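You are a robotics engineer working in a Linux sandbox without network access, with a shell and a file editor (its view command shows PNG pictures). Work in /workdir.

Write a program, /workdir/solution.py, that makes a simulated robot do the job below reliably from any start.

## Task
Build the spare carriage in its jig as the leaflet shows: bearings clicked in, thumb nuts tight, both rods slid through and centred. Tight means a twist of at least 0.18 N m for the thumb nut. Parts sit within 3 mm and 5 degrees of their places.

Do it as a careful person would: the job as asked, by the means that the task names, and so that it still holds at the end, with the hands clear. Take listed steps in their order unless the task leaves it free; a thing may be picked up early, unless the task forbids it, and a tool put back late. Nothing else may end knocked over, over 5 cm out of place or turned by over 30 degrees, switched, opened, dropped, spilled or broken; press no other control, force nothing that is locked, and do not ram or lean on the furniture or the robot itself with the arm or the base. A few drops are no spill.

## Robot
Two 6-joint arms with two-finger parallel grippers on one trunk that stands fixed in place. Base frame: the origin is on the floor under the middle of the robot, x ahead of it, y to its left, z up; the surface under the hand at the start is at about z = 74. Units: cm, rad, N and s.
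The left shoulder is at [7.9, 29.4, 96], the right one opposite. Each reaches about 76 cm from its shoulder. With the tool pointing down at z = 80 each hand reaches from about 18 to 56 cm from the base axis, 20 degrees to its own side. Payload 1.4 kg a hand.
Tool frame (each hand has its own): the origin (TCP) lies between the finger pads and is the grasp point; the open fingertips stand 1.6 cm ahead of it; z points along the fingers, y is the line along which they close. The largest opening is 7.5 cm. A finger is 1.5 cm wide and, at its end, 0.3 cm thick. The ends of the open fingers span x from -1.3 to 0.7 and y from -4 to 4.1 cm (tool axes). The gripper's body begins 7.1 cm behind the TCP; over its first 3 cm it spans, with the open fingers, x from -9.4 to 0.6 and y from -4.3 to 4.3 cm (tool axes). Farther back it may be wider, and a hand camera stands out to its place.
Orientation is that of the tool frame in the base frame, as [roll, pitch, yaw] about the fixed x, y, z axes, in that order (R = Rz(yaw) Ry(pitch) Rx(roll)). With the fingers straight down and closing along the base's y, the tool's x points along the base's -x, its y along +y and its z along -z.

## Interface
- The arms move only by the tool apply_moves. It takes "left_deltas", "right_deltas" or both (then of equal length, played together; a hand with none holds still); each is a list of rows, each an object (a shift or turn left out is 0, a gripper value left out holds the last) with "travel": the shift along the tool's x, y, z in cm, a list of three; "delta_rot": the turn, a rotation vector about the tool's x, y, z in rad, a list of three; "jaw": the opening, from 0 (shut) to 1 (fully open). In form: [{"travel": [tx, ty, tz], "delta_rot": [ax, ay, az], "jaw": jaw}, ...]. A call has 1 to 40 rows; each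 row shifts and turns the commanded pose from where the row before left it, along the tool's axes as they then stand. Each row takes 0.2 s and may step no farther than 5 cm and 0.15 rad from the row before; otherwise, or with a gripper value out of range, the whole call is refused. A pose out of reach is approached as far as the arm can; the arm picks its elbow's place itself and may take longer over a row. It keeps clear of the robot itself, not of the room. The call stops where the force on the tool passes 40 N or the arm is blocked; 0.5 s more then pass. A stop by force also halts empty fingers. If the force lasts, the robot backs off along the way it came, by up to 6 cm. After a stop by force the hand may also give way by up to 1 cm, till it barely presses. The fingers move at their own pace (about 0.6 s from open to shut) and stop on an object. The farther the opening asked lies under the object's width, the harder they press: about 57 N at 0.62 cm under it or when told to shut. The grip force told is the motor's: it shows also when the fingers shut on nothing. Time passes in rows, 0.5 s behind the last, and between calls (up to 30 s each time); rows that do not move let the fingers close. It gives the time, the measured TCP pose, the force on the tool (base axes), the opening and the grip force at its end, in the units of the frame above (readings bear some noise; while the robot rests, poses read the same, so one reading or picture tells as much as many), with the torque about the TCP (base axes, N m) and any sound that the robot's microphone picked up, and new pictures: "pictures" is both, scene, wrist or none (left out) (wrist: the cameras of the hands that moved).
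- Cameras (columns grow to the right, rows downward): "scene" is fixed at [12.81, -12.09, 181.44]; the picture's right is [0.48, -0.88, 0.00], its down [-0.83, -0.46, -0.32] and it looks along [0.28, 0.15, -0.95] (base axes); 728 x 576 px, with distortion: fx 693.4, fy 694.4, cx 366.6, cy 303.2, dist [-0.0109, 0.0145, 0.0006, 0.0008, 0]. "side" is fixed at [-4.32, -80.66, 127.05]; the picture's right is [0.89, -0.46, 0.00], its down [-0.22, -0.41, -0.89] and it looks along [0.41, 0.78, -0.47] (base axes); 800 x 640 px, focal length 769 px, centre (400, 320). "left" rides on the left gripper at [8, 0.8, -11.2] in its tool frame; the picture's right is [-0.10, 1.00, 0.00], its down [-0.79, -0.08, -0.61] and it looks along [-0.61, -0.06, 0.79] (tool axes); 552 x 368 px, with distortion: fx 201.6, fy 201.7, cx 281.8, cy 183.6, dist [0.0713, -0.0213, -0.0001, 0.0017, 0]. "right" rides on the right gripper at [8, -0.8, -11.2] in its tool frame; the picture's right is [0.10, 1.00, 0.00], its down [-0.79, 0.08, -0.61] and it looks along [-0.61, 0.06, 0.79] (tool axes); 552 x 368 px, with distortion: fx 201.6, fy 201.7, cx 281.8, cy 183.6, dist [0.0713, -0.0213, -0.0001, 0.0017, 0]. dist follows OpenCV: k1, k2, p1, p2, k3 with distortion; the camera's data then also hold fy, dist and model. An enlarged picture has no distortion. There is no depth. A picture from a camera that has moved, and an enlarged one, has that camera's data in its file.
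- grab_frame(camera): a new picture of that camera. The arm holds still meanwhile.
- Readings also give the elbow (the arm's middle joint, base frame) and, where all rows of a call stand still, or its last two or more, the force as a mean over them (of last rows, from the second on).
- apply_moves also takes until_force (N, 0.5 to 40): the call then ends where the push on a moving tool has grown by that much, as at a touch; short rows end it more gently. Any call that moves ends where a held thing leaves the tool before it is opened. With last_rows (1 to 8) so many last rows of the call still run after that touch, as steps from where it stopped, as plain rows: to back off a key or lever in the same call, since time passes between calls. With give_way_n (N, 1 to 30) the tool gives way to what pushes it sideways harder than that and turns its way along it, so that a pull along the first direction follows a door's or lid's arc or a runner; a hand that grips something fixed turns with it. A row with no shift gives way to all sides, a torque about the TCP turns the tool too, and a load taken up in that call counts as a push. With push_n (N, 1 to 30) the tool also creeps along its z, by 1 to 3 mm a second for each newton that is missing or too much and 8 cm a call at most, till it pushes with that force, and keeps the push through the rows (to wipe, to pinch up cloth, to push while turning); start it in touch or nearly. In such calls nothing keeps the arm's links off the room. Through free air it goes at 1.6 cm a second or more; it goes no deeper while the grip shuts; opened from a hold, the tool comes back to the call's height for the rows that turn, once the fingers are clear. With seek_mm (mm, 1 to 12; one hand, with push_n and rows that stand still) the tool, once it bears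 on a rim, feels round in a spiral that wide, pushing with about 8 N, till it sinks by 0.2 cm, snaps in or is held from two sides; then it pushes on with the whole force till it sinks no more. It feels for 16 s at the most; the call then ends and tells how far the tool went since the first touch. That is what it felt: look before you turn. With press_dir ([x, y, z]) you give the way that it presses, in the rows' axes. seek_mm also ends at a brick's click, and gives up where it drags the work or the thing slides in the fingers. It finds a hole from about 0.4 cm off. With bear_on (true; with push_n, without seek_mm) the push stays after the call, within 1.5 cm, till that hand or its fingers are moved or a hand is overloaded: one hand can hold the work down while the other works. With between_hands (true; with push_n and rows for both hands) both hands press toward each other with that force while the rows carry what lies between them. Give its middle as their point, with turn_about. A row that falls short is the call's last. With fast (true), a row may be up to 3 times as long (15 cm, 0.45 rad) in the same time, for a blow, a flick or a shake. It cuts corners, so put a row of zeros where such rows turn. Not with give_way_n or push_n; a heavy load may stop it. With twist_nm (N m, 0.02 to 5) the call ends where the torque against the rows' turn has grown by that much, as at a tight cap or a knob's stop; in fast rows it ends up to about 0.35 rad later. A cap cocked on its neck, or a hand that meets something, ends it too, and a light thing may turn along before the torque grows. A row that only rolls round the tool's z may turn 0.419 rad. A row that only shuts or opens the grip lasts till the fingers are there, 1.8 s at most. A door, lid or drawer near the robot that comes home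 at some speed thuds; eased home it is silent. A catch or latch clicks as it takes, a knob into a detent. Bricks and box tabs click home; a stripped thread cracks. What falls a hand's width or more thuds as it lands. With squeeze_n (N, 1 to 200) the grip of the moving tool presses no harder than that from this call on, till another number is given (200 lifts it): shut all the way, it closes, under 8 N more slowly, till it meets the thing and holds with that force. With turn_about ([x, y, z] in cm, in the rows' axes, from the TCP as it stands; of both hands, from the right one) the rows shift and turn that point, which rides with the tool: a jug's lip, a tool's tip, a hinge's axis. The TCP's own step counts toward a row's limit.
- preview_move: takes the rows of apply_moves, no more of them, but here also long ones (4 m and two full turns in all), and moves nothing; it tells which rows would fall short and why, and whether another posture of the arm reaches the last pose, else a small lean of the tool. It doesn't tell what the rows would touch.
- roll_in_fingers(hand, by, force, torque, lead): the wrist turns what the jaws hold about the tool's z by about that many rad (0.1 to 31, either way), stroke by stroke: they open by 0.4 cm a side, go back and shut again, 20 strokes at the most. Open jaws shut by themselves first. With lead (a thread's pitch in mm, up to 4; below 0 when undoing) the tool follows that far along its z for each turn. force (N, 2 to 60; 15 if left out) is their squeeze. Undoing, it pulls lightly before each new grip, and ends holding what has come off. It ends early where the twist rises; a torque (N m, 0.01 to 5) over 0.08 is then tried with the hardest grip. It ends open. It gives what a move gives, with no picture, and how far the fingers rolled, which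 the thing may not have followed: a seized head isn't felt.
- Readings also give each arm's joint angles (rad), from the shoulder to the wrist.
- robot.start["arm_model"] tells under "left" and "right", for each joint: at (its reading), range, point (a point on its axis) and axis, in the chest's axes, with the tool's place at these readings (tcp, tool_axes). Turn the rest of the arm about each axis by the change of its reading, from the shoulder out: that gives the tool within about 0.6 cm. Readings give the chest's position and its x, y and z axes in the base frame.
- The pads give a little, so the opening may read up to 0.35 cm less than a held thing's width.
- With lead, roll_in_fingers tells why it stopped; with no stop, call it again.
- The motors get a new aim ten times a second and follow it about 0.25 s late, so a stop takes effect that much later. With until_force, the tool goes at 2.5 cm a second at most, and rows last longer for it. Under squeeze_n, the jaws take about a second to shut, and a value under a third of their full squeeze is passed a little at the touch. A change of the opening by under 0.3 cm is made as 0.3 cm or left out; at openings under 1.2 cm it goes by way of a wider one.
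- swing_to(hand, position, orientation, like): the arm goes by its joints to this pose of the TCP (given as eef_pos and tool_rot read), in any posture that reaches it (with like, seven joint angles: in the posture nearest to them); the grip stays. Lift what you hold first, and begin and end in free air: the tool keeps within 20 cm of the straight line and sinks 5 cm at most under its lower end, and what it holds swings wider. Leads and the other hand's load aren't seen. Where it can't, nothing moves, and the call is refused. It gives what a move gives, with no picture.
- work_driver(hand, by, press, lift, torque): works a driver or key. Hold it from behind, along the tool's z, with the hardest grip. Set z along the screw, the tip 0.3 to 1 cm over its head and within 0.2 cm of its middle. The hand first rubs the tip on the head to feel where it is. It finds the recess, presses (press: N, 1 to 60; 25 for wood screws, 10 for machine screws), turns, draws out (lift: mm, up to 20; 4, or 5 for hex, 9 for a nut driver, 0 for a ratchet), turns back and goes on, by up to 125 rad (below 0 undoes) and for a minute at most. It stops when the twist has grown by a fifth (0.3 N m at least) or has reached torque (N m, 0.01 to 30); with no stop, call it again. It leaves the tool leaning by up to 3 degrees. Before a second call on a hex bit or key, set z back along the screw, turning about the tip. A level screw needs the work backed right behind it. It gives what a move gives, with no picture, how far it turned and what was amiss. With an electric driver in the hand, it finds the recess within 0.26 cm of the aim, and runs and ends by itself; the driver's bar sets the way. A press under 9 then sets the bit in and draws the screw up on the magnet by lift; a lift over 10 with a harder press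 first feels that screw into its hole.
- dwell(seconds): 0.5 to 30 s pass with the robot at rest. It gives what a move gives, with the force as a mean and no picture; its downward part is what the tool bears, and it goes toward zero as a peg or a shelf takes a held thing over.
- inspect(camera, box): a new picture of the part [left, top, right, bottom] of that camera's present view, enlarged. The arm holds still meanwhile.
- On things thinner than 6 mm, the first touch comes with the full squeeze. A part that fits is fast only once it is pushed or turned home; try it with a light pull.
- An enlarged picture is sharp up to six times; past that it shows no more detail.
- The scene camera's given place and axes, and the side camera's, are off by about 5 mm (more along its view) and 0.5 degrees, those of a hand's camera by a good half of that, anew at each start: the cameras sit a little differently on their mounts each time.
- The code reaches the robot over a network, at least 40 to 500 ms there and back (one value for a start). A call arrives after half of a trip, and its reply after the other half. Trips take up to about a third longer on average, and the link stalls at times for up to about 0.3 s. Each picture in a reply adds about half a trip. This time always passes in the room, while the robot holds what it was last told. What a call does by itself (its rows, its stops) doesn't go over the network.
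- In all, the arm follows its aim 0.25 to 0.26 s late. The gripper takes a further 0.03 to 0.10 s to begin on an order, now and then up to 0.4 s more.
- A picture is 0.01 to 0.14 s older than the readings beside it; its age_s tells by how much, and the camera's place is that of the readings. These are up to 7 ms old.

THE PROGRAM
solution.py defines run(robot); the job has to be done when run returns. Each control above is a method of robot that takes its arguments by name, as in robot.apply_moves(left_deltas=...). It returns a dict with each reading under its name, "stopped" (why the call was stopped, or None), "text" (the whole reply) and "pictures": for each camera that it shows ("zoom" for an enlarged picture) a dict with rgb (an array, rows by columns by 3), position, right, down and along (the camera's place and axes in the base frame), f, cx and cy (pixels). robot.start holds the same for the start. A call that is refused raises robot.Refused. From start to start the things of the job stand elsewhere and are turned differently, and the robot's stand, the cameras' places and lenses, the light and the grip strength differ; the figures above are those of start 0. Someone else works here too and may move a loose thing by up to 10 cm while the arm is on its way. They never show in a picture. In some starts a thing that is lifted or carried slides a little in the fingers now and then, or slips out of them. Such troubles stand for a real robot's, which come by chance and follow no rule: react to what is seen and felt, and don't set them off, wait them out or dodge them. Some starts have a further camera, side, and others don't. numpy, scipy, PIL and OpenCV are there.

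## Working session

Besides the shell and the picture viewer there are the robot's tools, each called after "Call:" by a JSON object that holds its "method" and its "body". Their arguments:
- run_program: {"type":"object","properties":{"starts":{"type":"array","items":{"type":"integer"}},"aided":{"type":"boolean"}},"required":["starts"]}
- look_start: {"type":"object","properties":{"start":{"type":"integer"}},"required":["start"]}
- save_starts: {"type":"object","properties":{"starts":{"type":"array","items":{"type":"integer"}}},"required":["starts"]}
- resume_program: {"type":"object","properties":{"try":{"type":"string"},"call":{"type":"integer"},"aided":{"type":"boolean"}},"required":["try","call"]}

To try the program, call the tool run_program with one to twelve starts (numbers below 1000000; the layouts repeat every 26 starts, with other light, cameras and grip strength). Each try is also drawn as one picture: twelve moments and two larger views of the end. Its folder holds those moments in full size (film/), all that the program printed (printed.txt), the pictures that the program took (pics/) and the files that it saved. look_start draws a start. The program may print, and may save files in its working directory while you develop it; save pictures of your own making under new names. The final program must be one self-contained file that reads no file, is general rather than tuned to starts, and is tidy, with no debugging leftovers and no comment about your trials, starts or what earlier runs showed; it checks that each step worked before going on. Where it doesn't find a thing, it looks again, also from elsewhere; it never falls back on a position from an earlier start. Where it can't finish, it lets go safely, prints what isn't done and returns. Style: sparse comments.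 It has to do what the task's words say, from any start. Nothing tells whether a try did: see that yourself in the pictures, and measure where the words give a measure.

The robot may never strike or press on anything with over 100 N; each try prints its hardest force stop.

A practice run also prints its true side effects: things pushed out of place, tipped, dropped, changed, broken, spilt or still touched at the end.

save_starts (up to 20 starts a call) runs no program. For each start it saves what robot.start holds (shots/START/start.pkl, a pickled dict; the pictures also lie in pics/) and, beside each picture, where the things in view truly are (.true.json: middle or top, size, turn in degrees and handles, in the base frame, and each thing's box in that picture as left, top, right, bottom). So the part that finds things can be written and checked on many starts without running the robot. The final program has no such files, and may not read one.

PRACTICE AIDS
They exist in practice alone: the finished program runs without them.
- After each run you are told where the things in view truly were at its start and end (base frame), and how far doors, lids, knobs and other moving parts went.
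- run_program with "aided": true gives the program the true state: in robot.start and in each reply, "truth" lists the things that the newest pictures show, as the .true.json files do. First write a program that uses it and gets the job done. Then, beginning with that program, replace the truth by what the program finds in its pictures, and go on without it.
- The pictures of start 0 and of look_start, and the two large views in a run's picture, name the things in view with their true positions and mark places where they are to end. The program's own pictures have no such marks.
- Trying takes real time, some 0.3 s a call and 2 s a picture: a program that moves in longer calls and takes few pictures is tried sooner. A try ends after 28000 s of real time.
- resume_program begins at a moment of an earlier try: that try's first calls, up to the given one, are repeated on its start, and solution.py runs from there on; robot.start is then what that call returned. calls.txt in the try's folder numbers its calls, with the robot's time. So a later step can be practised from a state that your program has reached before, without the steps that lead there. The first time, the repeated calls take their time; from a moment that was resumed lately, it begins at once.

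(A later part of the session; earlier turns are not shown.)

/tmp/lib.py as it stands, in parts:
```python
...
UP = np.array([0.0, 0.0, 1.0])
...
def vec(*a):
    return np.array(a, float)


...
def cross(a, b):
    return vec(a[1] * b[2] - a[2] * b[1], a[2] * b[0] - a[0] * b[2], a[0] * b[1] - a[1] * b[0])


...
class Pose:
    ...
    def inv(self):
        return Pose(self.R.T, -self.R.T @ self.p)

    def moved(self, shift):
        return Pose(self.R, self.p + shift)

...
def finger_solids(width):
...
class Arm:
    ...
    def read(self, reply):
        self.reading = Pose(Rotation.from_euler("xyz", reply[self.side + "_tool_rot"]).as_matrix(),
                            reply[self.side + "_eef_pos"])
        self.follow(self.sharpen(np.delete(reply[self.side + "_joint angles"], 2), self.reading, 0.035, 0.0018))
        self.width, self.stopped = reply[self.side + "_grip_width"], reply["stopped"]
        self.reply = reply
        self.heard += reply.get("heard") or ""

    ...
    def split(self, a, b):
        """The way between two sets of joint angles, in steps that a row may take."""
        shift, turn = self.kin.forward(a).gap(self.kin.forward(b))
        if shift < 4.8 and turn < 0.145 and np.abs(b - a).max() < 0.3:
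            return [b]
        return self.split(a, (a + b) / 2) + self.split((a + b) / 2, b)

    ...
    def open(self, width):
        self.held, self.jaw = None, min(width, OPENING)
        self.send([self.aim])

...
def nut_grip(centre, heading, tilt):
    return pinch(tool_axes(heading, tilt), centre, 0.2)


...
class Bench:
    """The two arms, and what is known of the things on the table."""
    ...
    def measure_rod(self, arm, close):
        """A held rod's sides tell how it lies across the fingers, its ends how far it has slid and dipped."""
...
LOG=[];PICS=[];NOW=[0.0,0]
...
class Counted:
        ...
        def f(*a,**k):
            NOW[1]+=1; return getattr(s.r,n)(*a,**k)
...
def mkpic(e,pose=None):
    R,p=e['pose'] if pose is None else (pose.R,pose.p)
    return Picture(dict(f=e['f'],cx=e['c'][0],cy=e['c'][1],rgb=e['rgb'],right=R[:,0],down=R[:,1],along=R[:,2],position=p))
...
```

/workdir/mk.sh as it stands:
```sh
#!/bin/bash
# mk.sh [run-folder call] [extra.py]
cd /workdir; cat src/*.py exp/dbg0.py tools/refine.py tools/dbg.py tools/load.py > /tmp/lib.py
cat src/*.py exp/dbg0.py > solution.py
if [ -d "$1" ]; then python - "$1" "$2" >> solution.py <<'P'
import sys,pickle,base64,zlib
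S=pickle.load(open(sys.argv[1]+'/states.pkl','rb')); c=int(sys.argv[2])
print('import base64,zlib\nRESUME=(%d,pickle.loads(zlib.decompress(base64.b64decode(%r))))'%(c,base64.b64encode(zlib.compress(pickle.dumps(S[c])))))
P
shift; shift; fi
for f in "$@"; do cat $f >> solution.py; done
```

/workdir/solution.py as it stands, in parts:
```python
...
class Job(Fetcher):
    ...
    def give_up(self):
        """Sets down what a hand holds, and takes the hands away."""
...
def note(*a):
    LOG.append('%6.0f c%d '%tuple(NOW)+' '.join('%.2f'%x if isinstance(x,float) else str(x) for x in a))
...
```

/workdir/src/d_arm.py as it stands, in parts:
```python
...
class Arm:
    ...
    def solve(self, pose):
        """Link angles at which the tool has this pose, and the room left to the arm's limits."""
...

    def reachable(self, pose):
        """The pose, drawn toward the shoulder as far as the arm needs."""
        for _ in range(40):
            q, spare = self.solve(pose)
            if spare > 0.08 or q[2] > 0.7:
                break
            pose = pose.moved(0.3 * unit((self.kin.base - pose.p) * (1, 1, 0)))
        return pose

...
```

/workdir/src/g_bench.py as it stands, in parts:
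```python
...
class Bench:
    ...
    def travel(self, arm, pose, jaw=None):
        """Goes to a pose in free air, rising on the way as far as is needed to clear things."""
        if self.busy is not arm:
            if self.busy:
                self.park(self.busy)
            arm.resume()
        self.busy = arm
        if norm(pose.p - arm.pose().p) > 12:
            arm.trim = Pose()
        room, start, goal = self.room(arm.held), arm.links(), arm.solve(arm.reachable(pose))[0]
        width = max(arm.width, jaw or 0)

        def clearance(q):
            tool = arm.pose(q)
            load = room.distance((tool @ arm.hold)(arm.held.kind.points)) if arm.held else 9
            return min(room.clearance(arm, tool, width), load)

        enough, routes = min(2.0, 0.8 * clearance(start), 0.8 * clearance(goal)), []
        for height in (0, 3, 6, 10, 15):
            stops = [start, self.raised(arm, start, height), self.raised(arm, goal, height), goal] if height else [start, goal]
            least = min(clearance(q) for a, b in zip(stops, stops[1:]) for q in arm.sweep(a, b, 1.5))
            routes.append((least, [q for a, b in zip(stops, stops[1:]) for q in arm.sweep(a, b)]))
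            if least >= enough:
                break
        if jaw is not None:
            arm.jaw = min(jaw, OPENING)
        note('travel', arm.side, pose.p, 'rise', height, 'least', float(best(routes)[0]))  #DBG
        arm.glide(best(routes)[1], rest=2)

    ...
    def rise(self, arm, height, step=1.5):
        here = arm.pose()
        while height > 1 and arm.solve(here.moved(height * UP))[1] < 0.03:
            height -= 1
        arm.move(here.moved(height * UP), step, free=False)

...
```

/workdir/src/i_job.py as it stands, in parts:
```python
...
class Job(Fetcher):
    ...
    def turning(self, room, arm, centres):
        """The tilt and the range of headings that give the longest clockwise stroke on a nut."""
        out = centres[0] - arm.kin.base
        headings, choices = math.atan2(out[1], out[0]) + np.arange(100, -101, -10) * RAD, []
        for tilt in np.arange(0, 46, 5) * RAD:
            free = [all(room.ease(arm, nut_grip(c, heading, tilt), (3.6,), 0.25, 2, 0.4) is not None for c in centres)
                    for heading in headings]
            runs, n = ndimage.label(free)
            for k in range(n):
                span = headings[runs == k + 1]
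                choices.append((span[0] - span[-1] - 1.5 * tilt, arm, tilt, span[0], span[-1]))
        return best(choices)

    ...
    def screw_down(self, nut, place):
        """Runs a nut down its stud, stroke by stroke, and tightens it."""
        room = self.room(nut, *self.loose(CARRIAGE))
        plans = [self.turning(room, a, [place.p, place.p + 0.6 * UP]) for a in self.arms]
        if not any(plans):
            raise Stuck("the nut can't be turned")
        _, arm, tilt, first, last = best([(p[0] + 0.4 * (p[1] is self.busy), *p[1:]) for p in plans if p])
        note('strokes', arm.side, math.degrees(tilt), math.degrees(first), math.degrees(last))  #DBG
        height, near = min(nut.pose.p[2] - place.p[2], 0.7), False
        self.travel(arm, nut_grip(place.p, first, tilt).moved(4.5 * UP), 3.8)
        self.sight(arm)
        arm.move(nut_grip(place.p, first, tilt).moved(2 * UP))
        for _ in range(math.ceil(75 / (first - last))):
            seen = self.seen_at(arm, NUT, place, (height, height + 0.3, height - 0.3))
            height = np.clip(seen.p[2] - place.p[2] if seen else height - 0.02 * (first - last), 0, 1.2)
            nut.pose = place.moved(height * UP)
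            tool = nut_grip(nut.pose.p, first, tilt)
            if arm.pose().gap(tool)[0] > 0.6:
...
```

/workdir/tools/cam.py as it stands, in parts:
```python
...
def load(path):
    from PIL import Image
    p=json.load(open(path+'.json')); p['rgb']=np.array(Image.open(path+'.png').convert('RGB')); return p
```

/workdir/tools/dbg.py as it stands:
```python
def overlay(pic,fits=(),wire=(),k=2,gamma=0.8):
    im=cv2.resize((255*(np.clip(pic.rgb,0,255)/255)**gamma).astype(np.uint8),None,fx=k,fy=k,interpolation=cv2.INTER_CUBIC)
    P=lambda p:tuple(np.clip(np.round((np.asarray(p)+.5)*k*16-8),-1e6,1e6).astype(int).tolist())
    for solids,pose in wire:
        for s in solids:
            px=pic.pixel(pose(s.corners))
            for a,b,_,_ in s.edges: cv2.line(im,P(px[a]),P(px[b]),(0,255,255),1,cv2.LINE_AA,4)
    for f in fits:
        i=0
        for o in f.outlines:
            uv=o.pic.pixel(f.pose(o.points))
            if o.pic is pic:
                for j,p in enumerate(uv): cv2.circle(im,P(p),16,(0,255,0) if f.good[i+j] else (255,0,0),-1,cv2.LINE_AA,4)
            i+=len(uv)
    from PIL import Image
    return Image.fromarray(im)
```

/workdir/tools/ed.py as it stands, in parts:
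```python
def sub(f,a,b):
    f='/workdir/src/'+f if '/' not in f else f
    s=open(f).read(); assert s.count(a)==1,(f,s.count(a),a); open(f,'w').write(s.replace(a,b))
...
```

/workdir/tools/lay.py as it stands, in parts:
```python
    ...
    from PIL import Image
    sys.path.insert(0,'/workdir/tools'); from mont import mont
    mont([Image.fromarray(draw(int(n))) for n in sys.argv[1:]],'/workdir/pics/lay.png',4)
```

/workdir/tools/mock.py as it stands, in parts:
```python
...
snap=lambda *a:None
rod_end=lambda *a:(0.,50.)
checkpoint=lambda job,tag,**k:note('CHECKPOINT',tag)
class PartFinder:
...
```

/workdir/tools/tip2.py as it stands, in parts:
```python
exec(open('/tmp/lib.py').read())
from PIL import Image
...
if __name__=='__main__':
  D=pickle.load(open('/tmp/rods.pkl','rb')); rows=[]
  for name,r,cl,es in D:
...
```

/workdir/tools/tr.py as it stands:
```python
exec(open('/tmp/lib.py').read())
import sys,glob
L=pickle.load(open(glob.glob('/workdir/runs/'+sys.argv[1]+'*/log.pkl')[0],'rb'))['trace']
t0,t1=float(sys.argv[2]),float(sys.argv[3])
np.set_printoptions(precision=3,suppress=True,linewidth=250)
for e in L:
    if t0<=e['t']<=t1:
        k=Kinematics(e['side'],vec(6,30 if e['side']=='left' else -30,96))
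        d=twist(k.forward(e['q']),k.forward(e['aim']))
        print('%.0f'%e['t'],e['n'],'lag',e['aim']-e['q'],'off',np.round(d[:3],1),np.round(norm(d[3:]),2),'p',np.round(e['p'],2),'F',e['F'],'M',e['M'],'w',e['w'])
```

```bash
cd /workdir; cat > /tmp/e2.py <<'P'
import sys; sys.path.insert(0,'/workdir/tools')
from ed import *
sub('i_job.py','(3.6,), 0.25, 2, 0.4) is not None','(3.6,), 0.25, 2, 1.3) is not None')
sub('i_job.py','nut_grip(place.p, first, tilt).moved(4.5 * UP), 3.8)','nut_grip(place.p, first, tilt).moved(4 * UP), 3.8)')
sub('d_arm.py','def reachable(self, pose):','def reachable(self, pose, margin=0.08):')
sub('d_arm.py','if spare > 0.08 or q[2] > 0.7:','if spare > margin or q[2] > 0.7:')
sub('g_bench.py','arm.solve(arm.reachable(pose))[0]','arm.solve(arm.reachable(pose, 0.6))[0]')
sub('g_bench.py','''        while height > 1 and arm.solve(here.moved(height * UP))[1] < 0.03:
            height -= 1
''','''        while height > 1 and arm.solve(here.moved(height * UP))[1] < (0.45 if height > 3 else 0.03):
            height -= 0.5
''')
sub('tools/mock.py','rod_end=lambda *a:(0.,50.)','rod_end=lambda *a:(0.,50.)\nrod_tip=lambda *a:np.zeros(3)')
P
sed -i "s#f='/workdir/src/'+f if '/' not in f else f#f='/workdir/src/'+f if '/' not in f else ('/workdir/'+f if f[0]!='/' else f)#" tools/ed.py
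python /tmp/e2.py && ./mk.sh && grep -n CHECKPOINT runs/021_start3120/log.txt | head -2; c=$(grep -m1 CHECKPOINT runs/021_start3120/log.txt | awk '{print $NF}'); time python tools/mock.py 021_start3120 $c | tail -5; grep -n -E "fed|feel|SURPRISE|OUT OF|Trace|Error" /tmp/mock.txt | cut -c1-170 | tail -32
```

```text
46:    74 c49 CHECKPOINT bearing call 49
59:   109 c62 CHECKPOINT held call 62
   796 c468 plan rod [ 35.12 -34.07  76.  ] [-0.26  0.97  0.  ] right margin 1.00 merit 2.75 z [ 0.15 -0.55 -0.82] y [0.97 0.26 0.  ]
   844 c497 shift right [ 0.    0.57 -0.82] [0.04 6.2  0.  ]
   872 c515 CHECKPOINT end
   872 c515 travel right [ 26. -48.  98.] rise 0 least 3.09
calls 372 pics 144 t 878.0000000000366 cpu 38.00397038459778
159:   299 c185   feel 0 0.76 -0.00 -0.03 lead 0.15 [0, 0, 0]
182:   333 c208   feel 0 0.76 0.03 0.02 lead 0.15 [0, 0, 0]
203:   368 c231   feel 0 0.76 -0.00 -0.00 lead 0.15 [0, 0, 0]
226:   408 c256   feel 0 0.75 0.03 -0.01 lead 0.15 [0, 0, 0]
249:   449 c281   feel 0 0.77 -0.00 -0.01 lead 0.15 [0, 0, 0]
272:   494 c307   feel 0 0.76 0.03 -0.00 lead 0.15 [0, 0, 0]
305:   575 c351   feel 0 0.77 0.03 0.03 lead 0.15 [0, 0, 0]
334:   654 c392   feel 0 0.76 0.04 0.00 lead 0.15 [0, 0, 0]
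363:   744 c438   feel 0 1.20 0.01 0.00 lead 0.15 [0, 0, 0]
364:   746 c439 fed -12.31 step 1.30 made 1.30 stir 0.00 [-0.01  0.   -0.  ] [0.005, -0.028, 0.018, -0.023, -0.017, 0.014]
365:   748 c440 fed -11.01 step 1.30 made 1.30 stir 0.00 [-0.01  0.   -0.  ] [0.005, -0.028, 0.018, -0.023, -0.0, 0.014]
366:   750 c441 fed -9.71 step 1.30 made 1.30 stir 0.00 [-0.   -0.   -0.01] [0.005, -0.028, 0.018, -0.023, -0.0, 0.014]
367:   752 c442 fed -8.38 step 1.30 made 1.32 stir 0.00 [-0.   -0.   -0.01] [0.005, -0.028, 0.018, -0.023, -0.0, 0.014]
368:   753 c443 fed -7.06 step 1.30 made 1.32 stir 0.00 [-0.02 -0.   -0.02] [0.005, -0.028, 0.018, -0.023, 0.017, 0.014]
369:   755 c444 fed -6.18 step 0.86 made 0.88 stir 0.00 [-0.01 -0.   -0.02] [0.005, -0.028, 0.018, -0.023, 0.017, 0.014]
377:   770 c454 fed -4.89 step 1.30 made 1.30 stir 0.00 [-0.01  0.   -0.  ] [0.005, -0.028, 0.018, -0.023, -0.0, 0.014]
378:   772 c455 fed -3.58 step 1.30 made 1.30 stir 0.00 [-0.01 -0.   -0.01] [0.005, -0.028, 0.018, -0.023, -0.0, 0.014]
379:   773 c456 fed -2.26 step 1.30 made 1.32 stir 0.00 [-0.   -0.   -0.01] [0.005, -0.028, 0.018, -0.023, -0.0, 0.014]
380:   775 c457 fed -0.94 step 1.30 made 1.32 stir 0.00 [-0.03 -0.   -0.04] [0.005, -0.028, 0.018, -0.023, 0.017, 0.014]
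381:   777 c458 fed 0.02 step 0.94 made 0.96 stir 0.00 [-0.01 -0.   -0.02] [0.005, -0.028, 0.018, -0.023, 0.017, 0.014]
404:   828 c488   feel 0 1.18 -0.01 0.00 lead 0.15 [0, 0, 0]
405:   830 c489 fed -12.34 step 1.30 made 1.28 stir 0.00 [-0.01  0.    0.  ] [0.005, -0.028, 0.018, -0.023, -0.0, 0.014]
406:   832 c490 fed -11.06 step 1.30 made 1.28 stir 0.00 [-0.01  0.    0.01] [0.005, -0.028, 0.018, -0.023, -0.0, 0.014]
407:   834 c491 fed -9.77 step 1.30 made 1.29 stir 0.00 [-0.01  0.    0.  ] [0.005, -0.028, 0.018, -0.023, -0.0, 0.014]
408:   835 c492 fed -8.45 step 1.30 made 1.32 stir 0.00 [ 0.01 -0.    0.02] [0.005, -0.028, 0.018, -0.023, -0.0, 0.014]
409:   837 c493 fed -7.15 step 1.30 made 1.30 stir 0.00 [-0.02  0.    0.01] [0.005, -0.028, 0.018, -0.023, 0.017, 0.014]
410:   839 c494 fed -6.20 step 0.95 made 0.95 stir 0.00 [-0.01  0.   -0.01] [0.005, -0.028, 0.018, -0.023, 0.017, 0.014]
418:   854 c504 fed -4.90 step 1.30 made 1.30 stir 0.00 [-0.01  0.   -0.  ] [0.005, -0.028, 0.018, -0.023, -0.0, 0.014]
419:   855 c505 fed -3.60 step 1.30 made 1.30 stir 0.00 [-0.01 -0.   -0.01] [0.005, -0.028, 0.018, -0.023, -0.0, 0.014]
420:   857 c506 fed -2.30 step 1.30 made 1.30 stir 0.00 [-0.01  0.   -0.  ] [0.005, -0.028, 0.018, -0.023, 0.017, 0.014]
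421:   859 c507 fed -0.99 step 1.30 made 1.30 stir 0.00 [-0.04  0.   -0.02] [0.005, -0.028, 0.018, -0.023, 0.017, 0.014]
422:   861 c508 fed 0.00 step 0.99 made 1.00 stir 0.00 [-0.02  0.   -0.01] [0.005, -0.028, 0.018, -0.023, 0.017, 0.014]
real	0m39.235s
user	0m56.287s
sys	0m2.481s
```

```bash
cd /workdir; cat > /tmp/t2.py <<'P'
exec(open('/tmp/lib.py').read())
D=pickle.load(open('/tmp/rods.pkl','rb'))
class A: pass
for name,r,cl,es in D:
    arm=A(); arm.hold=Pose(*r[0][1]['hold']); h0=arm.hold; out=[]
    ws=[(i,e) for i,e in r if any(f['tag']=='held' for f in e['fits'])]
    close=None; n=0
    for i,e in ws:
        pic=mkpic(e); arm.eye=Pose(*e['eye']); pic.hand=(finger_solids(e['width']),arm.eye.inv()); arm.width=e['width']; pic.n=0
        if any(f['tag']=='reg' for f in e['fits']): close=pic; continue
        arm.look_at=lambda *a:pic; arm.pose=lambda:Pose(); snap=lambda *a:None
        LOG.clear(); Bench.measure_rod(None,arm,close)
        d=arm.hold(10*UP)-h0(10*UP); ax=h0.R[:,2]
        out.append('%s[%.2f %.2f %.2f]%s'%('c' if close else 'w',d@ax,d[1],d@cross(ax,vec(0,1,0)),LOG[0].split('tip')[1].replace('np.float64','')[:18] if close else '')); n+=1
        if close or n>3: break
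    print(name,' '.join(out))
P
python /tmp/t2.py
```

```text
3120 w[-0.04 0.03 0.00] w[-0.08 0.08 0.00] c[-0.04 0.05 0.11] [((0.1), 42, 5), 
3120 w[-0.84 0.02 -0.00] w[-0.84 0.01 -0.00] c[-0.83 0.07 -0.00] [((-0.12), 26, 6)
3121 w[-0.28 -0.01 -0.00] w[-0.28 -0.00 -0.00] c[-0.27 0.00 0.06] [((0.06), 66, 9),
3121 w[-0.53 0.03 -0.00] w[-0.52 0.02 -0.00] c[-0.52 0.03 0.14] [((0.14), 70, 9),
3122 w[-0.09 0.01 0.00] w[-0.08 0.03 0.00] c[-0.08 0.02 0.09] [((0.08), 63, 12)
3122 w[-0.25 0.03 0.00] w[-0.25 -0.01 0.00] c[-0.21 -0.04 0.27] [((0.26), 70, 11)
3126 w[0.12 -0.00 0.00] w[0.12 -0.00 0.00] c[0.12 0.03 -0.10] [((-0.1), 80, 8),
3126 w[-0.16 -0.02 -0.00] w[-0.21 -0.01 -0.00] c[-0.20 0.02 -0.09] [((-0.08), 69, 8)
3129 w[0.05 0.03 -0.00] w[0.05 0.01 -0.00] c[0.05 0.03 0.01] [((0.02), 68, 9),
3130 w[0.01 0.01 0.00] w[0.02 0.01 0.00] c[0.06 0.06 -0.14] [((-0.14), 64, 7)
3136 w[-0.48 -0.04 0.00] w[-0.43 -0.05 0.00] c[-0.48 -0.07 0.25] [((0.24), 58, 12)
3136 w[-0.24 -0.09 0.00] w[-0.27 -0.05 0.00] c[-0.24 -0.02 0.23] [((0.22), 67, 10)
3136 w[-0.16 -0.14 0.00] w[-0.11 -0.12 0.00] c[-0.12 -0.07 0.23] [((0.22), 59, 11)
3144 w[0.00 -0.02 -0.00] w[0.01 -0.08 -0.00] c[0.01 -0.02 -0.01] [((0.0), 80, 8), 
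3144 w[0.00 -0.02 0.00] w[0.01 -0.06 -0.00] c[0.01 -0.03 -0.03] [((-0.02), 75, 8)
```

```bash
cd /workdir; cat > exp/full1.py <<'P'
_trace=trace
def trace(arm,n):
    _trace(arm,n)
    if NOW[0]>3000: raise RuntimeError('too long')
_mount=Job.mount
def mount(self,kind,place):
    try: _mount(self,kind,place)
    except Stuck as e:
        note('STUCK',str(e)); print('STUCK',e,'at %.0f s'%NOW[0]); self.stuck=getattr(self,'stuck',0)+1
        if self.stuck>2: raise
        self.give_up(); self.busy=None
Job.mount=mount
P
./mk.sh exp/full1.py; python -c "import ast;ast.parse(open('solution.py').read())"
```

```text
(no output)
```

Call:
{"method": "run_program", "body": {"starts": [4161,4162,4163,4165,4169,4170,4171,4174,4176,4178,4182,4185]}}

```text
start 4161: the simulator could not run this start; take another

start 4162: the program ran to its end; ended at 1792 s after 967 calls; force stops 0; side effects: none; picture: runs/022_start4162/film.png
truly, at the start (base frame, cm): belt idler middle [48.4, -0.5, 74.7], turned 151.0 degrees; belt idler middle [42.0, 11.4, 75.5], turned -88.0 degrees; belt idler middle [36.9, -10.3, 74.7], turned -161.0 degrees; belt idler middle [39.1, -1.4, 74.7], turned -166.0 degrees; spacer middle [73.5, 3.1, 75.0], turned 63.0 degrees; spacer middle [33.3, -10.3, 75.0], turned -7.0 degrees; guide rod middle [41.8, -39.0, 76.0], turned -94.0 degrees; guide rod middle [46.1, -39.3, 76.0], turned -94.0 degrees; cover plate middle [33.3, 6.5, 75.6], turned -92.0 degrees; linear bearing middle [33.6, -6.0, 74.7], turned -89.0 degrees; linear bearing middle [33.3, 15.8, 74.7], turned 68.0 degrees; linear bearing middle [60.1, 1.8, 74.7], turned -55.0 degrees; linear bearing middle [37.5, -22.4, 74.7], turned 73.0 degrees; thumb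 nut middle [61.0, 15.0, 74.6], turned 5.0 degrees; thumb nut middle [46.3, 12.6, 75.4], turned 126.0 degrees; rod rest middle [43.9, -39.2, 75.0], turned -94.0 degrees
truly, at the end (base frame, cm): belt idler middle [49.6, -13.3, 77.3], turned 145.0 degrees; belt idler middle [46.9, -16.7, 77.3], turned -106.0 degrees; belt idler middle [49.5, -16.7, 77.3], turned -128.0 degrees; belt idler middle [47.0, -13.3, 77.3], turned 154.0 degrees; spacer middle [48.2, -19.8, 77.3], turned 26.0 degrees; spacer middle [48.3, -10.2, 77.3], turned -27.0 degrees; guide rod middle [44.0, -15.0, 77.3], turned 89.0 degrees; guide rod middle [52.4, -15.0, 77.3], turned 89.0 degrees; cover plate middle [48.3, -15.0, 78.5], turned -91.0 degrees; linear bearing middle [44.1, -11.4, 77.4], turned -91.0 degrees; linear bearing middle [44.0, -18.6, 77.4], turned -91.0 degrees; linear bearing middle [52.5, -11.5, 77.4], turned 89.0 degrees; linear bearing middle [52.4, -18.7, 77.4], turned 89.0 degrees; thumb nut middle [48.2, -19.8, 79.4], turned -14.0 degrees; thumb nut middle [48.3, -10.2, 79.4], turned 80.0 degrees; rod rest middle [43.5, -39.1, 75.0], turned -93.0 degrees
done at 1792 s

start 4163: the program ran to its end; ended at 1667 s after 1018 calls; force stops 0; side effects: none; picture: runs/022_start4163/film.png
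truly, at the start (base frame, cm): belt idler middle [36.1, 29.4, 74.7], turned 98.0 degrees; belt idler middle [44.3, 8.9, 74.7], turned 162.0 degrees; belt idler middle [36.4, 16.7, 74.7], turned -147.0 degrees; belt idler middle [36.4, -15.1, 74.7], turned 174.0 degrees; spacer middle [48.3, 35.6, 75.0], turned -178.0 degrees; spacer middle [61.8, 7.5, 75.0], turned 131.0 degrees; guide rod middle [45.8, -25.1, 76.0], turned -124.0 degrees; guide rod middle [49.4, -27.6, 76.0], turned -124.0 degrees; cover plate middle [36.5, 4.1, 75.6], turned -105.0 degrees; linear bearing middle [68.0, 19.7, 74.7], turned -95.0 degrees; linear bearing middle [66.3, 0.0, 74.7], turned 131.0 degrees; linear bearing middle [62.2, 38.0, 74.7], turned 16.0 degrees; linear bearing middle [55.7, 6.9, 74.7], turned 1.0 degrees; thumb nut middle [41.9, 26.0, 74.6], turned 134.0 degrees; thumb nut middle [55.1, 22.4, 75.4], turned -31.0 degrees; plate rest middle [36.5, 4.1, 74.7], turned -105.0 degrees
truly, at the end (base frame, cm): belt idler middle [36.1, 29.4, 74.7], turned 98.0 degrees; belt idler middle [44.3, 8.9, 74.7], turned 162.0 degrees; belt idler middle [36.4, 16.7, 74.7], turned -147.0 degrees; belt idler middle [36.4, -15.1, 74.7], turned 174.0 degrees; spacer middle [48.3, 35.6, 75.0], turned -178.0 degrees; spacer middle [61.8, 7.5, 75.0], turned 131.0 degrees; guide rod middle [45.8, -25.1, 76.0], turned -124.0 degrees; guide rod middle [49.4, -27.6, 76.0], turned -124.0 degrees; cover plate middle [36.5, 4.1, 75.6], turned -105.0 degrees; linear bearing middle [53.3, -9.5, 77.7], turned -104.0 degrees; linear bearing middle [71.3, -12.2, 74.8], turned 66.0 degrees; linear bearing middle [55.6, -8.9, 76.5], turned 79.0 degrees; linear bearing middle [54.7, -2.4, 77.5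], turned 80.0 degrees; thumb nut middle [41.9, 26.0, 74.6], turned 134.0 degrees; thumb nut middle [55.1, 22.4, 75.4], turned -31.0 degrees; rod rest middle [47.6, -26.3, 75.0], turned -124.0 degrees
STUCK no bearing could be found at 1024 s
STUCK no bearing could be found at 1366 s
STUCK no bearing could be found at 1666 s
<run_path>.Stuck: no bearing could be found at 1666 s

start 4165: the program ran to its end; ended at 186 s after 103 calls; force stops 11, the hardest at 40 N; side effects: none; picture: runs/022_start4165/film.png
truly, at the start (base frame, cm): belt idler middle [50.9, 5.8, 75.5], turned 129.0 degrees; belt idler middle [36.7, -17.5, 74.7], turned 39.0 degrees; belt idler middle [61.2, 2.1, 74.7], turned 95.0 degrees; belt idler middle [43.1, 18.6, 74.7], turned 83.0 degrees; spacer middle [65.7, 3.3, 75.0], turned 79.0 degrees; spacer middle [36.3, 19.9, 75.0], turned 61.0 degrees; guide rod middle [46.7, -31.7, 76.0], turned -69.0 degrees; guide rod middle [50.8, -30.1, 76.0], turned -69.0 degrees; cover plate middle [40.2, 6.3, 75.6], turned -95.0 degrees; linear bearing middle [45.8, 2.0, 74.7], turned 100.0 degrees; linear bearing middle [32.2, 16.7, 74.7], turned 44.0 degrees; linear bearing middle [63.0, -7.3, 74.7], turned 170.0 degrees; linear bearing middle [36.4, -4.6, 74.7], turned -132.0 degrees; thumb nut middle [62.8, -2.0, 74.6], turned 165.0 degrees; thumb nut middle [61.3, 20.4, 75.2], turned -22.0 degrees; rod rest middle [48.8, -30.9, 75.0], turned -69.0 degrees
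truly, at the end (base frame, cm): belt idler middle [50.9, 5.8, 75.5], turned 129.0 degrees; belt idler middle [36.7, -17.5, 74.7], turned 39.0 degrees; belt idler middle [61.2, 2.1, 74.7], turned 95.0 degrees; belt idler middle [43.1, 18.6, 74.7], turned 83.0 degrees; spacer middle [65.7, 3.3, 75.0], turned 79.0 degrees; spacer middle [36.3, 19.9, 75.0], turned 61.0 degrees; guide rod middle [46.7, -31.7, 76.0], turned -69.0 degrees; guide rod middle [50.8, -30.1, 76.0], turned -69.0 degrees; cover plate middle [40.2, 6.3, 75.6], turned -95.0 degrees; linear bearing middle [45.8, 2.0, 74.7], turned 100.0 degrees; linear bearing middle [32.2, 16.7, 74.7], turned 44.0 degrees; linear bearing middle [63.0, -7.3, 74.7], turned 170.0 degrees; linear bearing middle [36.4, -4.6, 74.7], turned -132.0 degrees; thumb nut middle [62.8, -2.0, 74.6], turned 165.0 degrees; thumb nut middle [61.3, 20.4, 75.2], turned -22.0 degrees; carriage base middle [53.2, -10.0, 77.8], turned -90.0 degrees
STUCK the bearing could not be put in at 179 s
<run_path>.Setback: stopped in row 4 (right hand): the force on the tool passed its limit at 40 N (the readings are from after the stop); the commanded pose is now the measured one at 185 s

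start 4169: the program ran to its end; ended at 2523 s after 1488 calls; force stops 0; side effects: pc base was pushed out of place; picture: runs/022_start4169/film.png
truly, at the start (base frame, cm): belt idler middle [43.6, 27.3, 74.7], turned 22.0 degrees; belt idler middle [42.0, -5.0, 74.7], turned -129.0 degrees; belt idler middle [37.8, -0.9, 74.7], turned -147.0 degrees; belt idler middle [46.4, -4.0, 74.7], turned -38.0 degrees; spacer middle [37.1, 12.4, 75.0], turned 160.0 degrees; spacer middle [40.1, 3.7, 75.0], turned 68.0 degrees; guide rod middle [42.8, -18.6, 76.0], turned -85.0 degrees; guide rod middle [47.2, -18.2, 76.0], turned -85.0 degrees; cover plate middle [44.0, 15.5, 75.6], turned -77.0 degrees; linear bearing middle [75.8, 38.2, 74.7], turned 137.0 degrees; linear bearing middle [56.5, 11.0, 75.2], turned -95.0 degrees; linear bearing middle [54.7, 27.0, 75.5], turned 123.0 degrees; linear bearing middle [52.1, 42.3, 74.7], turned 167.0 degrees; thumb nut middle [70.9, 28.7, 74.6], turned -25.0 degrees; thumb nut middle [68.5, 10.8, 74.6], turned -110.0 degrees; plate rest middle [44.0, 15.5, 74.7], turned -77.0 degrees
truly, at the end (base frame, cm): belt idler middle [68.8, 6.3, 76.7], turned 127.0 degrees; belt idler middle [67.8, 8.6, 76.8], turned -10.0 degrees; belt idler middle [65.9, 4.9, 77.4], turned -16.0 degrees; belt idler middle [64.8, 7.2, 77.5], turned 77.0 degrees; spacer middle [71.1, 8.7, 76.1], turned -78.0 degrees; spacer middle [62.7, 4.7, 78.1], turned -165.0 degrees; guide rod middle [42.8, -18.6, 76.0], turned -85.0 degrees; guide rod middle [47.2, -18.2, 76.0], turned -85.0 degrees; cover plate middle [67.2, 6.8, 78.3], turned 25.0 degrees; linear bearing middle [74.5, 37.5, 74.7], turned 134.0 degrees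; linear bearing middle [68.3, 12.1, 76.6], turned 26.0 degrees; linear bearing middle [71.8, 4.5, 76.2], turned -154.0 degrees; linear bearing middle [65.5, 1.4, 77.7], turned -155.0 degrees; thumb nut middle [58.4, 2.4, 76.4], turned 117.0 degrees; thumb nut middle [63.1, 4.8, 80.4], turned 36.0 degrees; rod rest middle [45.0, -18.4, 75.0], turned -85.0 degrees
STUCK no bearing could be fetched at 389 s
STUCK no nut could be found at 2211 s
STUCK no nut could be found at 2522 s
<run_path>.Stuck: no nut could be found at 2522 s

start 4170: the program ran to its end; ended at 2114 s after 1308 calls; force stops 0; side effects: none; picture: runs/022_start4170/film.png
truly, at the start (base frame, cm): belt idler middle [48.8, 21.0, 74.7], turned 176.0 degrees; belt idler middle [50.0, 37.1, 74.7], turned 92.0 degrees; belt idler middle [79.0, 31.5, 74.7], turned -163.0 degrees; belt idler middle [45.0, -5.6, 74.7], turned 63.0 degrees; spacer middle [42.0, 6.5, 75.0], turned -45.0 degrees; spacer middle [70.0, 13.9, 75.0], turned 104.0 degrees; guide rod middle [46.7, -22.7, 76.0], turned -83.0 degrees; guide rod middle [51.0, -22.2, 76.0], turned -83.0 degrees; cover plate middle [41.9, 22.9, 75.6], turned -96.0 degrees; linear bearing middle [49.4, 28.5, 74.7], turned 52.0 degrees; linear bearing middle [72.2, 27.2, 74.7], turned -49.0 degrees; linear bearing middle [56.2, 23.2, 75.8], turned -26.0 degrees; linear bearing middle [40.8, -3.8, 74.7], turned 150.0 degrees; thumb nut middle [46.0, 36.0, 74.6], turned 84.0 degrees; thumb nut middle [44.8, 11.0, 74.6], turned -129.0 degrees; rod rest middle [48.8, -22.5, 75.0], turned -83.0 degrees
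truly, at the end (base frame, cm): belt idler middle [59.5, 6.7, 77.3], turned 157.0 degrees; belt idler middle [56.9, 6.7, 77.3], turned 73.0 degrees; belt idler middle [56.9, 3.4, 77.3], turned 175.0 degrees; belt idler middle [59.5, 3.3, 77.3], turned 83.0 degrees; spacer middle [58.2, 0.3, 77.3], turned -65.0 degrees; spacer middle [58.2, 9.9, 77.3], turned 93.0 degrees; guide rod middle [54.0, 5.2, 77.3], turned -90.0 degrees; guide rod middle [62.4, 5.0, 77.3], turned -90.0 degrees; cover plate middle [58.2, 5.1, 78.5], turned -90.0 degrees; linear bearing middle [54.0, 8.6, 77.4], turned 90.0 degrees; linear bearing middle [54.0, 1.4, 77.4], turned -90.0 degrees; linear bearing middle [62.4, 8.6, 77.4], turned -91.0 degrees; linear bearing middle [62.4, 1.4, 77.4], turned 90.0 degrees; thumb nut middle [58.2, 0.2, 79.4], turned -43.0 degrees; thumb nut middle [58.2, 9.8, 79.4], turned 127.0 degrees; plate rest middle [41.9, 22.9, 74.7], turned -96.0 degrees
done at 2114 s

start 4171: the program ran to its end; ended at 2620 s after 1476 calls; force stops 1, the hardest at 40 N; side effects: none; picture: runs/022_start4171/film.png
truly, at the start (base frame, cm): belt idler middle [59.9, 11.1, 75.5], turned -57.0 degrees; belt idler middle [52.3, 6.0, 74.7], turned 118.0 degrees; belt idler middle [78.6, 22.3, 74.7], turned -93.0 degrees; belt idler middle [42.8, -1.5, 74.7], turned -95.0 degrees; spacer middle [44.9, 2.7, 75.0], turned -47.0 degrees; spacer middle [70.2, 4.2, 75.0], turned -81.0 degrees; guide rod middle [41.3, -28.7, 76.0], turned -77.0 degrees; guide rod middle [45.6, -27.7, 76.0], turned -77.0 degrees; cover plate middle [41.3, 13.6, 75.6], turned -86.0 degrees; linear bearing middle [70.3, 9.5, 74.7], turned 45.0 degrees; linear bearing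 middle [55.1, 14.8, 75.5], turned -56.0 degrees; linear bearing middle [54.2, 37.2, 74.7], turned 161.0 degrees; linear bearing middle [45.4, -14.4, 74.7], turned -141.0 degrees; thumb nut middle [47.5, 22.3, 74.6], turned 77.0 degrees; thumb nut middle [46.4, 31.3, 74.6], turned 38.0 degrees; rod rest middle [43.5, -28.2, 75.0], turned -77.0 degrees
truly, at the end (base frame, cm): belt idler middle [53.1, -4.0, 77.7], turned -21.0 degrees; belt idler middle [55.7, -3.9, 77.7], turned 98.0 degrees; belt idler middle [53.3, -7.4, 77.8], turned -95.0 degrees; belt idler middle [55.8, -7.3, 77.7], turned -104.0 degrees; spacer middle [54.6, -10.5, 77.7], turned -70.0 degrees; spacer middle [54.3, -0.8, 77.7], turned -110.0 degrees; guide rod middle [62.6, -11.4, 76.2], turned 100.0 degrees; guide rod middle [63.9, -10.1, 76.2], turned 97.0 degrees; cover plate middle [54.4, -5.6, 79.0], turned -87.0 degrees; linear bearing middle [58.8, -9.0, 77.8], turned 94.0 degrees; linear bearing middle [58.5, -1.8, 77.8], turned -87.0 degrees; linear bearing middle [50.1, -2.2, 77.8], turned 92.0 degrees; linear bearing middle [78.3, 0.2, 74.8], turned -96.0 degrees; thumb nut middle [54.2, -0.8, 79.9], turned 103.0 degrees; thumb nut middle [54.7, -10.4, 79.9], turned 19.0 degrees; carriage base middle [54.4, -5.6, 78.3], turned -87.0 degrees
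STUCK no bearing could be found at 716 s
STUCK no nut could be found at 2224 s
STUCK a rod could not be centred at 2618 s
<run_path>.Stuck: a rod could not be centred at 2618 s

start 4174: the simulator could not run this start; take another

start 4176: the program ran to its end; ended at 1581 s after 822 calls; force stops 0; side effects: none; picture: runs/022_start4176/film.png
truly, at the start (base frame, cm): belt idler middle [27.5, 15.5, 74.7], turned 10.0 degrees; belt idler middle [35.9, 0.7, 74.7], turned 37.0 degrees; belt idler middle [61.7, 1.5, 74.7], turned 77.0 degrees; belt idler middle [64.2, 29.6, 74.7], turned 91.0 degrees; spacer middle [68.2, 37.1, 75.0], turned -165.0 degrees; spacer middle [32.0, 5.9, 75.0], turned 83.0 degrees; guide rod middle [32.2, -13.9, 76.0], turned -103.0 degrees; guide rod middle [36.5, -14.9, 76.0], turned -103.0 degrees; cover plate middle [33.7, 18.4, 75.6], turned -97.0 degrees; linear bearing middle [50.2, 11.6, 74.7], turned 180.0 degrees; linear bearing middle [53.5, 38.8, 74.8], turned 142.0 degrees; linear bearing middle [60.6, 19.0, 74.7], turned -164.0 degrees; linear bearing middle [48.9, -16.5, 74.7], turned 40.0 degrees; thumb nut middle [49.4, 25.5, 75.4], turned 95.0 degrees; thumb nut middle [44.5, 14.3, 75.2], turned 9.0 degrees; rod rest middle [34.3, -14.4, 75.0], turned -103.0 degrees
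truly, at the end (base frame, cm): belt idler middle [46.9, 1.6, 77.3], turned -90.0 degrees; belt idler middle [49.5, -1.8, 77.3], turned -75.0 degrees; belt idler middle [49.5, 1.6, 77.3], turned 42.0 degrees; belt idler middle [46.9, -1.8, 77.3], turned 65.0 degrees; spacer middle [48.2, -4.8, 77.3], turned 142.0 degrees; spacer middle [48.1, 4.8, 77.3], turned 101.0 degrees; guide rod middle [44.0, 0.1, 77.3], turned -90.0 degrees; guide rod middle [52.4, 0.1, 77.3], turned -90.0 degrees; cover plate middle [48.2, 0.0, 78.5], turned -90.0 degrees; linear bearing middle [52.4, 3.6, 77.4], turned -90.0 degrees; linear bearing middle [44.0, -3.7, 77.4], turned 90.0 degrees; linear bearing middle [44.0, 3.5, 77.4], turned -90.0 degrees; linear bearing middle [52.4, -3.6, 77.4], turned 90.0 degrees; thumb nut middle [48.2, -4.8, 79.4], turned 123.0 degrees; thumb nut middle [48.2, 4.8, 79.4], turned -10.0 degrees; plate rest middle [33.7, 18.4, 74.7], turned -97.0 degrees
done at 1581 s

start 4178: the program ran to its end; ended at 1927 s after 921 calls; force stops 0; side effects: none; picture: runs/022_start4178/film.png
truly, at the start (base frame, cm): belt idler middle [64.5, 21.7, 74.8], turned 89.0 degrees; belt idler middle [67.6, 25.1, 74.7], turned 173.0 degrees; belt idler middle [57.8, 4.1, 74.7], turned 24.0 degrees; belt idler middle [37.3, -9.2, 74.7], turned -40.0 degrees; spacer middle [52.6, 1.3, 75.0], turned 95.0 degrees; spacer middle [32.3, -11.0, 75.0], turned -108.0 degrees; guide rod middle [46.9, -33.9, 76.0], turned -92.0 degrees; guide rod middle [51.3, -34.1, 76.0], turned -92.0 degrees; cover plate middle [42.1, 9.0, 75.6], turned -89.0 degrees; linear bearing middle [58.9, 18.9, 75.5], turned -126.0 degrees; linear bearing middle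 [33.2, 17.3, 74.7], turned 147.0 degrees; linear bearing middle [44.9, 22.2, 74.7], turned 107.0 degrees; linear bearing middle [48.6, 1.6, 74.7], turned -100.0 degrees; thumb nut middle [38.7, -1.5, 74.6], turned -54.0 degrees; thumb nut middle [33.9, 21.9, 74.6], turned -127.0 degrees; carriage base middle [53.2, -10.0, 77.8], turned -90.0 degrees
truly, at the end (base frame, cm): belt idler middle [52.0, -8.3, 77.3], turned 104.0 degrees; belt idler middle [54.6, -11.7, 77.3], turned 150.0 degrees; belt idler middle [52.0, -11.7, 77.3], turned 98.0 degrees; belt idler middle [54.6, -8.3, 77.3], turned -42.0 degrees; spacer middle [53.3, -5.1, 77.3], turned 79.0 degrees; spacer middle [53.2, -14.7, 77.3], turned -131.0 degrees; guide rod middle [49.1, -9.9, 77.3], turned 90.0 degrees; guide rod middle [57.4, -10.1, 77.3], turned 90.0 degrees; cover plate middle [53.2, -10.0, 78.5], turned -90.0 degrees; linear bearing middle [57.4, -13.6, 77.4], turned -89.0 degrees; linear bearing middle [49.1, -6.3, 77.4], turned 90.0 degrees; linear bearing middle [49.0, -13.5, 77.4], turned 90.0 degrees; linear bearing middle [57.5, -6.4, 77.4], turned -90.0 degrees; thumb nut middle [53.3, -5.2, 79.4], turned -92.0 degrees; thumb nut middle [53.2, -14.8, 79.4], turned -157.0 degrees; rod rest middle [48.7, -34.0, 75.0], turned -92.0 degrees
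done at 1927 s

start 4182: the program ran to its end; ended at 1925 s after 1078 calls; force stops 0; side effects: none; picture: runs/022_start4182/film.png
truly, at the start (base frame, cm): belt idler middle [45.2, 41.0, 74.7], turned -174.0 degrees; belt idler middle [50.9, 35.3, 75.5], turned 41.0 degrees; belt idler middle [39.6, 31.6, 74.7], turned 37.0 degrees; belt idler middle [33.7, 6.8, 74.7], turned -103.0 degrees; spacer middle [54.8, 44.7, 75.0], turned -93.0 degrees; spacer middle [55.2, 22.9, 75.8], turned 33.0 degrees; guide rod middle [37.4, -19.4, 76.0], turned -94.0 degrees; guide rod middle [41.7, -19.7, 76.0], turned -94.0 degrees; cover plate middle [37.8, 19.6, 75.6], turned -90.0 degrees; linear bearing middle [43.5, 14.5, 74.7], turned 73.0 degrees; linear bearing middle [70.6, 23.2, 74.7], turned -76.0 degrees; linear bearing middle [46.8, 30.7, 74.7], turned -166.0 degrees; linear bearing middle [70.3, 30.8, 74.7], turned -127.0 degrees; thumb nut middle [77.4, 22.5, 74.6], turned 54.0 degrees; thumb nut middle [33.5, 33.8, 74.6], turned 135.0 degrees; plate rest middle [37.8, 19.6, 74.7], turned -90.0 degrees
truly, at the end (base frame, cm): belt idler middle [51.9, 3.3, 77.3], turned 146.0 degrees; belt idler middle [52.0, 6.7, 77.3], turned 57.0 degrees; belt idler middle [54.5, 3.3, 77.3], turned 12.0 degrees; belt idler middle [54.5, 6.7, 77.3], turned -93.0 degrees; spacer middle [53.2, 0.2, 77.3], turned -145.0 degrees; spacer middle [53.3, 9.8, 77.3], turned 23.0 degrees; guide rod middle [57.4, 5.0, 77.3], turned -91.0 degrees; guide rod middle [41.8, -19.5, 76.0], turned -94.0 degrees; cover plate middle [53.2, 4.9, 78.5], turned -91.0 degrees; linear bearing middle [57.5, 8.5, 77.4], turned 89.0 degrees; linear bearing middle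 [57.4, 1.3, 77.4], turned -91.0 degrees; linear bearing middle [49.1, 8.7, 77.4], turned 89.0 degrees; linear bearing middle [49.0, 1.5, 77.4], turned -91.0 degrees; thumb nut middle [49.5, 8.8, 78.7], turned 58.0 degrees; thumb nut middle [53.3, 9.8, 79.4], turned 83.0 degrees; plate rest middle [37.8, 19.6, 74.7], turned -90.0 degrees
STUCK no nut could be found at 1580 s
STUCK no rod could be found at 1912 s
AttributeError: 'NoneType' object has no attribute 'sign' at 1925 s

start 4185: the simulator could not run this start; take another
```

```bash
cd /workdir; ls runs | grep 022; cat tools/lg.sh; tools/lg.sh 022_start4165 70 130 230 | head -50
```

```text
022_start4161
022_start4162
022_start4163
022_start4165
022_start4169
022_start4170
022_start4171
022_start4174
022_start4176
022_start4178
022_start4182
022_start4185
#!/bin/bash
# lg.sh RUN t0 t1 : the log without clutter
grep -v "travel\|  seen \|part \|text [a-z]* stops so far: [0-9]*$" runs/$1*/log.txt | awk -v a=${2:-0} -v b=${3:-99999} '$1>=a && $1<=b' | cut -c1-${4:-170}
    74 c40 sight left doubt 0.09 sup 0.97 720 [ 0.02 -0.12  0.04  0.09  0.02  0.18]
    88 c49 fixtures [('jig', 0.0, array([53.41, -7.41])), ('parts board', 0.86, array([52.75, 18.25])), ('cover rest', 0.9, array([39.5,  8.5])), ('rod rest', 0.75, array([ 49.75, -28.75])), ('leaflet', 0.93, array([70., -6.]))]
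    88 c49 CHECKPOINT bearing call 49
    88 c49 plan bearing [62.94 -3.91 74.75] [-0.99  0.16  0.  ] right margin None merit 3.65 z [ 0.63 -0.1  -0.77] y [0.16 0.99 0.  ]
   110 c53 glimpse 0.75 592 [-0.1  -0.01 -0.06]
   110 c54 measure bearing 0.42 246 [ 0.16 -0.48  0.05] [-0.99  0.13  0.06]
   110 c55 glimpse 0.97 649 [ 0.01 -0.03 -0.02]
   110 c55 plan bearing [63.54 -4.48 74.75] [ 0.99 -0.13  0.  ] right margin 1.00 merit 0.30 z [ 0.21  0.66 -0.72] y [-0.95  0.3   0.  ]
   120 c57 glimpse 0.83 466 [ 0.27 -0.09  0.14]
   120 c57 plan bearing [63.06 -4.66 74.87] [ 0.97 -0.21  0.1 ] right margin 1.00 merit 0.60 z [ 0.13  0.63 -0.77] y [-0.98  0.21  0.  ]
   123 c58 SURPRISE [0 1 2 3 4 5] [0.002, 0.035, -0.063, 0.065, 0.009, 0.003] [ 0.25  1.3   0.54  0.8   0.92 -0.99]
   125 c61 measure bearing 0.16 141 [-0.23  0.15  0.13] [ 0.99 -0.12  0.09]
   127 c62    text right stopped in row 2 (right hand): the force on the tool passed its limit at 40 N (the readings are from after the stop); the commanded pose is now the measured one
   127 c63 SETBACK stopped in row 2 (right hand): the force on the tool passed its limit at 40 N (the readings are from after the stop); the commanded pose is now the measured one
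```

```bash
cd /workdir; grep -v "  seen \|part " runs/022_start4165/log.txt | awk '$1>=109 && $1<=140' | cut -c1-200; python tools/tr.py 022_start4165 108 150 | cut -c1-220; cat runs/022_start4161/printed.txt | head -5; ls runs/022_start4161
```

```text
   110 c53 glimpse 0.75 592 [-0.1  -0.01 -0.06]
   110 c54 measure bearing 0.42 246 [ 0.16 -0.48  0.05] [-0.99  0.13  0.06]
   110 c55 glimpse 0.97 649 [ 0.01 -0.03 -0.02]
   110 c55 plan bearing [63.54 -4.48 74.75] [ 0.99 -0.13  0.  ] right margin 1.00 merit 0.30 z [ 0.21  0.66 -0.72] y [-0.95  0.3   0.  ]
   110 c55 travel right [63.33 -5.12 81.49] rise 0 least 2.13
   120 c57 glimpse 0.83 466 [ 0.27 -0.09  0.14]
   120 c57 plan bearing [63.06 -4.66 74.87] [ 0.97 -0.21  0.1 ] right margin 1.00 merit 0.60 z [ 0.13  0.63 -0.77] y [-0.98  0.21  0.  ]
   123 c58 SURPRISE [0 1 2 3 4 5] [0.002, 0.035, -0.063, 0.065, 0.009, 0.003] [ 0.25  1.3   0.54  0.8   0.92 -0.99]
   125 c61 measure bearing 0.16 141 [-0.23  0.15  0.13] [ 0.99 -0.12  0.09]
   127 c62    text right stopped in row 2 (right hand): the force on the tool passed its limit at 40 N (the readings are from after the stop); the commanded pose is now the measured one
   127 c63 SETBACK stopped in row 2 (right hand): the force on the tool passed its limit at 40 N (the readings are from after the stop); the commanded pose is now the measured one
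   133 c66    text right stopped in row 5 (right hand): the force on the tool passed its limit at 40 N (the readings are from after the stop); the commanded pose is now the measured one
   133 c67 SETBACK stopped in row 5 (right hand): the force on the tool passed its limit at 40 N (the readings are from after the stop); the commanded pose is now the measured one
   139 c70    text right stopped in row 5 (right hand): the force on the tool passed its limit at 40 N (the readings are from after the stop); the commanded pose is now the measured one
   139 c71 SETBACK stopped in row 5 (right hand): the force on the tool passed its limit at 40 N (the readings are from after the stop); the commanded pose is now the measured one
110 28 lag [ 0.007  0.03  -0.019 -0.024  0.011  0.014] off [ 0.4  0.6 -0.8] 0.02 p [62.43 -3.71 81.83] F [-7.8, -5.8, 1.0] M [-0.07, 0.14, 0.08] w 3.29
120 22 lag [-0.011  0.024 -0.004  0.01  -0.017 -0.018] off [-0.2 -0.5 -1.2] 0.02 p [63.34 -4.96 81.68] F [-15.7, -1.7, -0.1] M [0.0, -0.06, -0.07] w 4.39
123 4 lag [ 0.009  0.062 -0.079  0.081  0.02  -0.014] off [-1.  -0.  -1.8] 0.06 p [63.4  -5.04 79.51] F [-14.6, -3.1, 1.1] M [0.16, -0.1, -0.05] w 3.2
125 2 lag [0.008 0.028 0.004 0.032 0.017 0.016] off [-1.3 -0.1 -2.2] 0.07 p [63.61 -4.96 79.12] F [-12.8, -3.6, 2.0] M [0.08, -0.13, 0.03] w 3.2
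127 4 lag [ 0.001  0.047 -0.17   0.148  0.003  0.001] off [-0.3 -0.   1.7] 0.03 p [62.42 -5.29 77.25] F [4.3, 0.1, -0.3] M [-0.01, 0.13, -0.02] w 3.2
133 5 lag [ 0.002  0.077 -0.158  0.107  0.014 -0.001] off [-0.1 -0.1 -0.3] 0.03 p [62.34 -5.11 79.47] F [-14.6, -3.8, 1.3] M [-0.03, 0.29, 0.0] w 3.2
139 5 lag [ 0.001  0.047 -0.157  0.06   0.006 -0.001] off [1.3 0.3 1.8] 0.05 p [59.53 -6.05 77.54] F [3.6, 0.0, -0.5] M [-0.12, 0.14, -0.02] w 3.22
145 5 lag [ 0.003  0.063 -0.174  0.102  0.013  0.002] off [0.4 0.1 1.1] 0.01 p [59.08 -6.28 78.43] F [2.4, -0.9, 1.4] M [-0.1, 0.04, -0.06] w 3.2
STUCK no bearing could be found at 687 s
pics
printed.txt
solution.py
states.pkl
```

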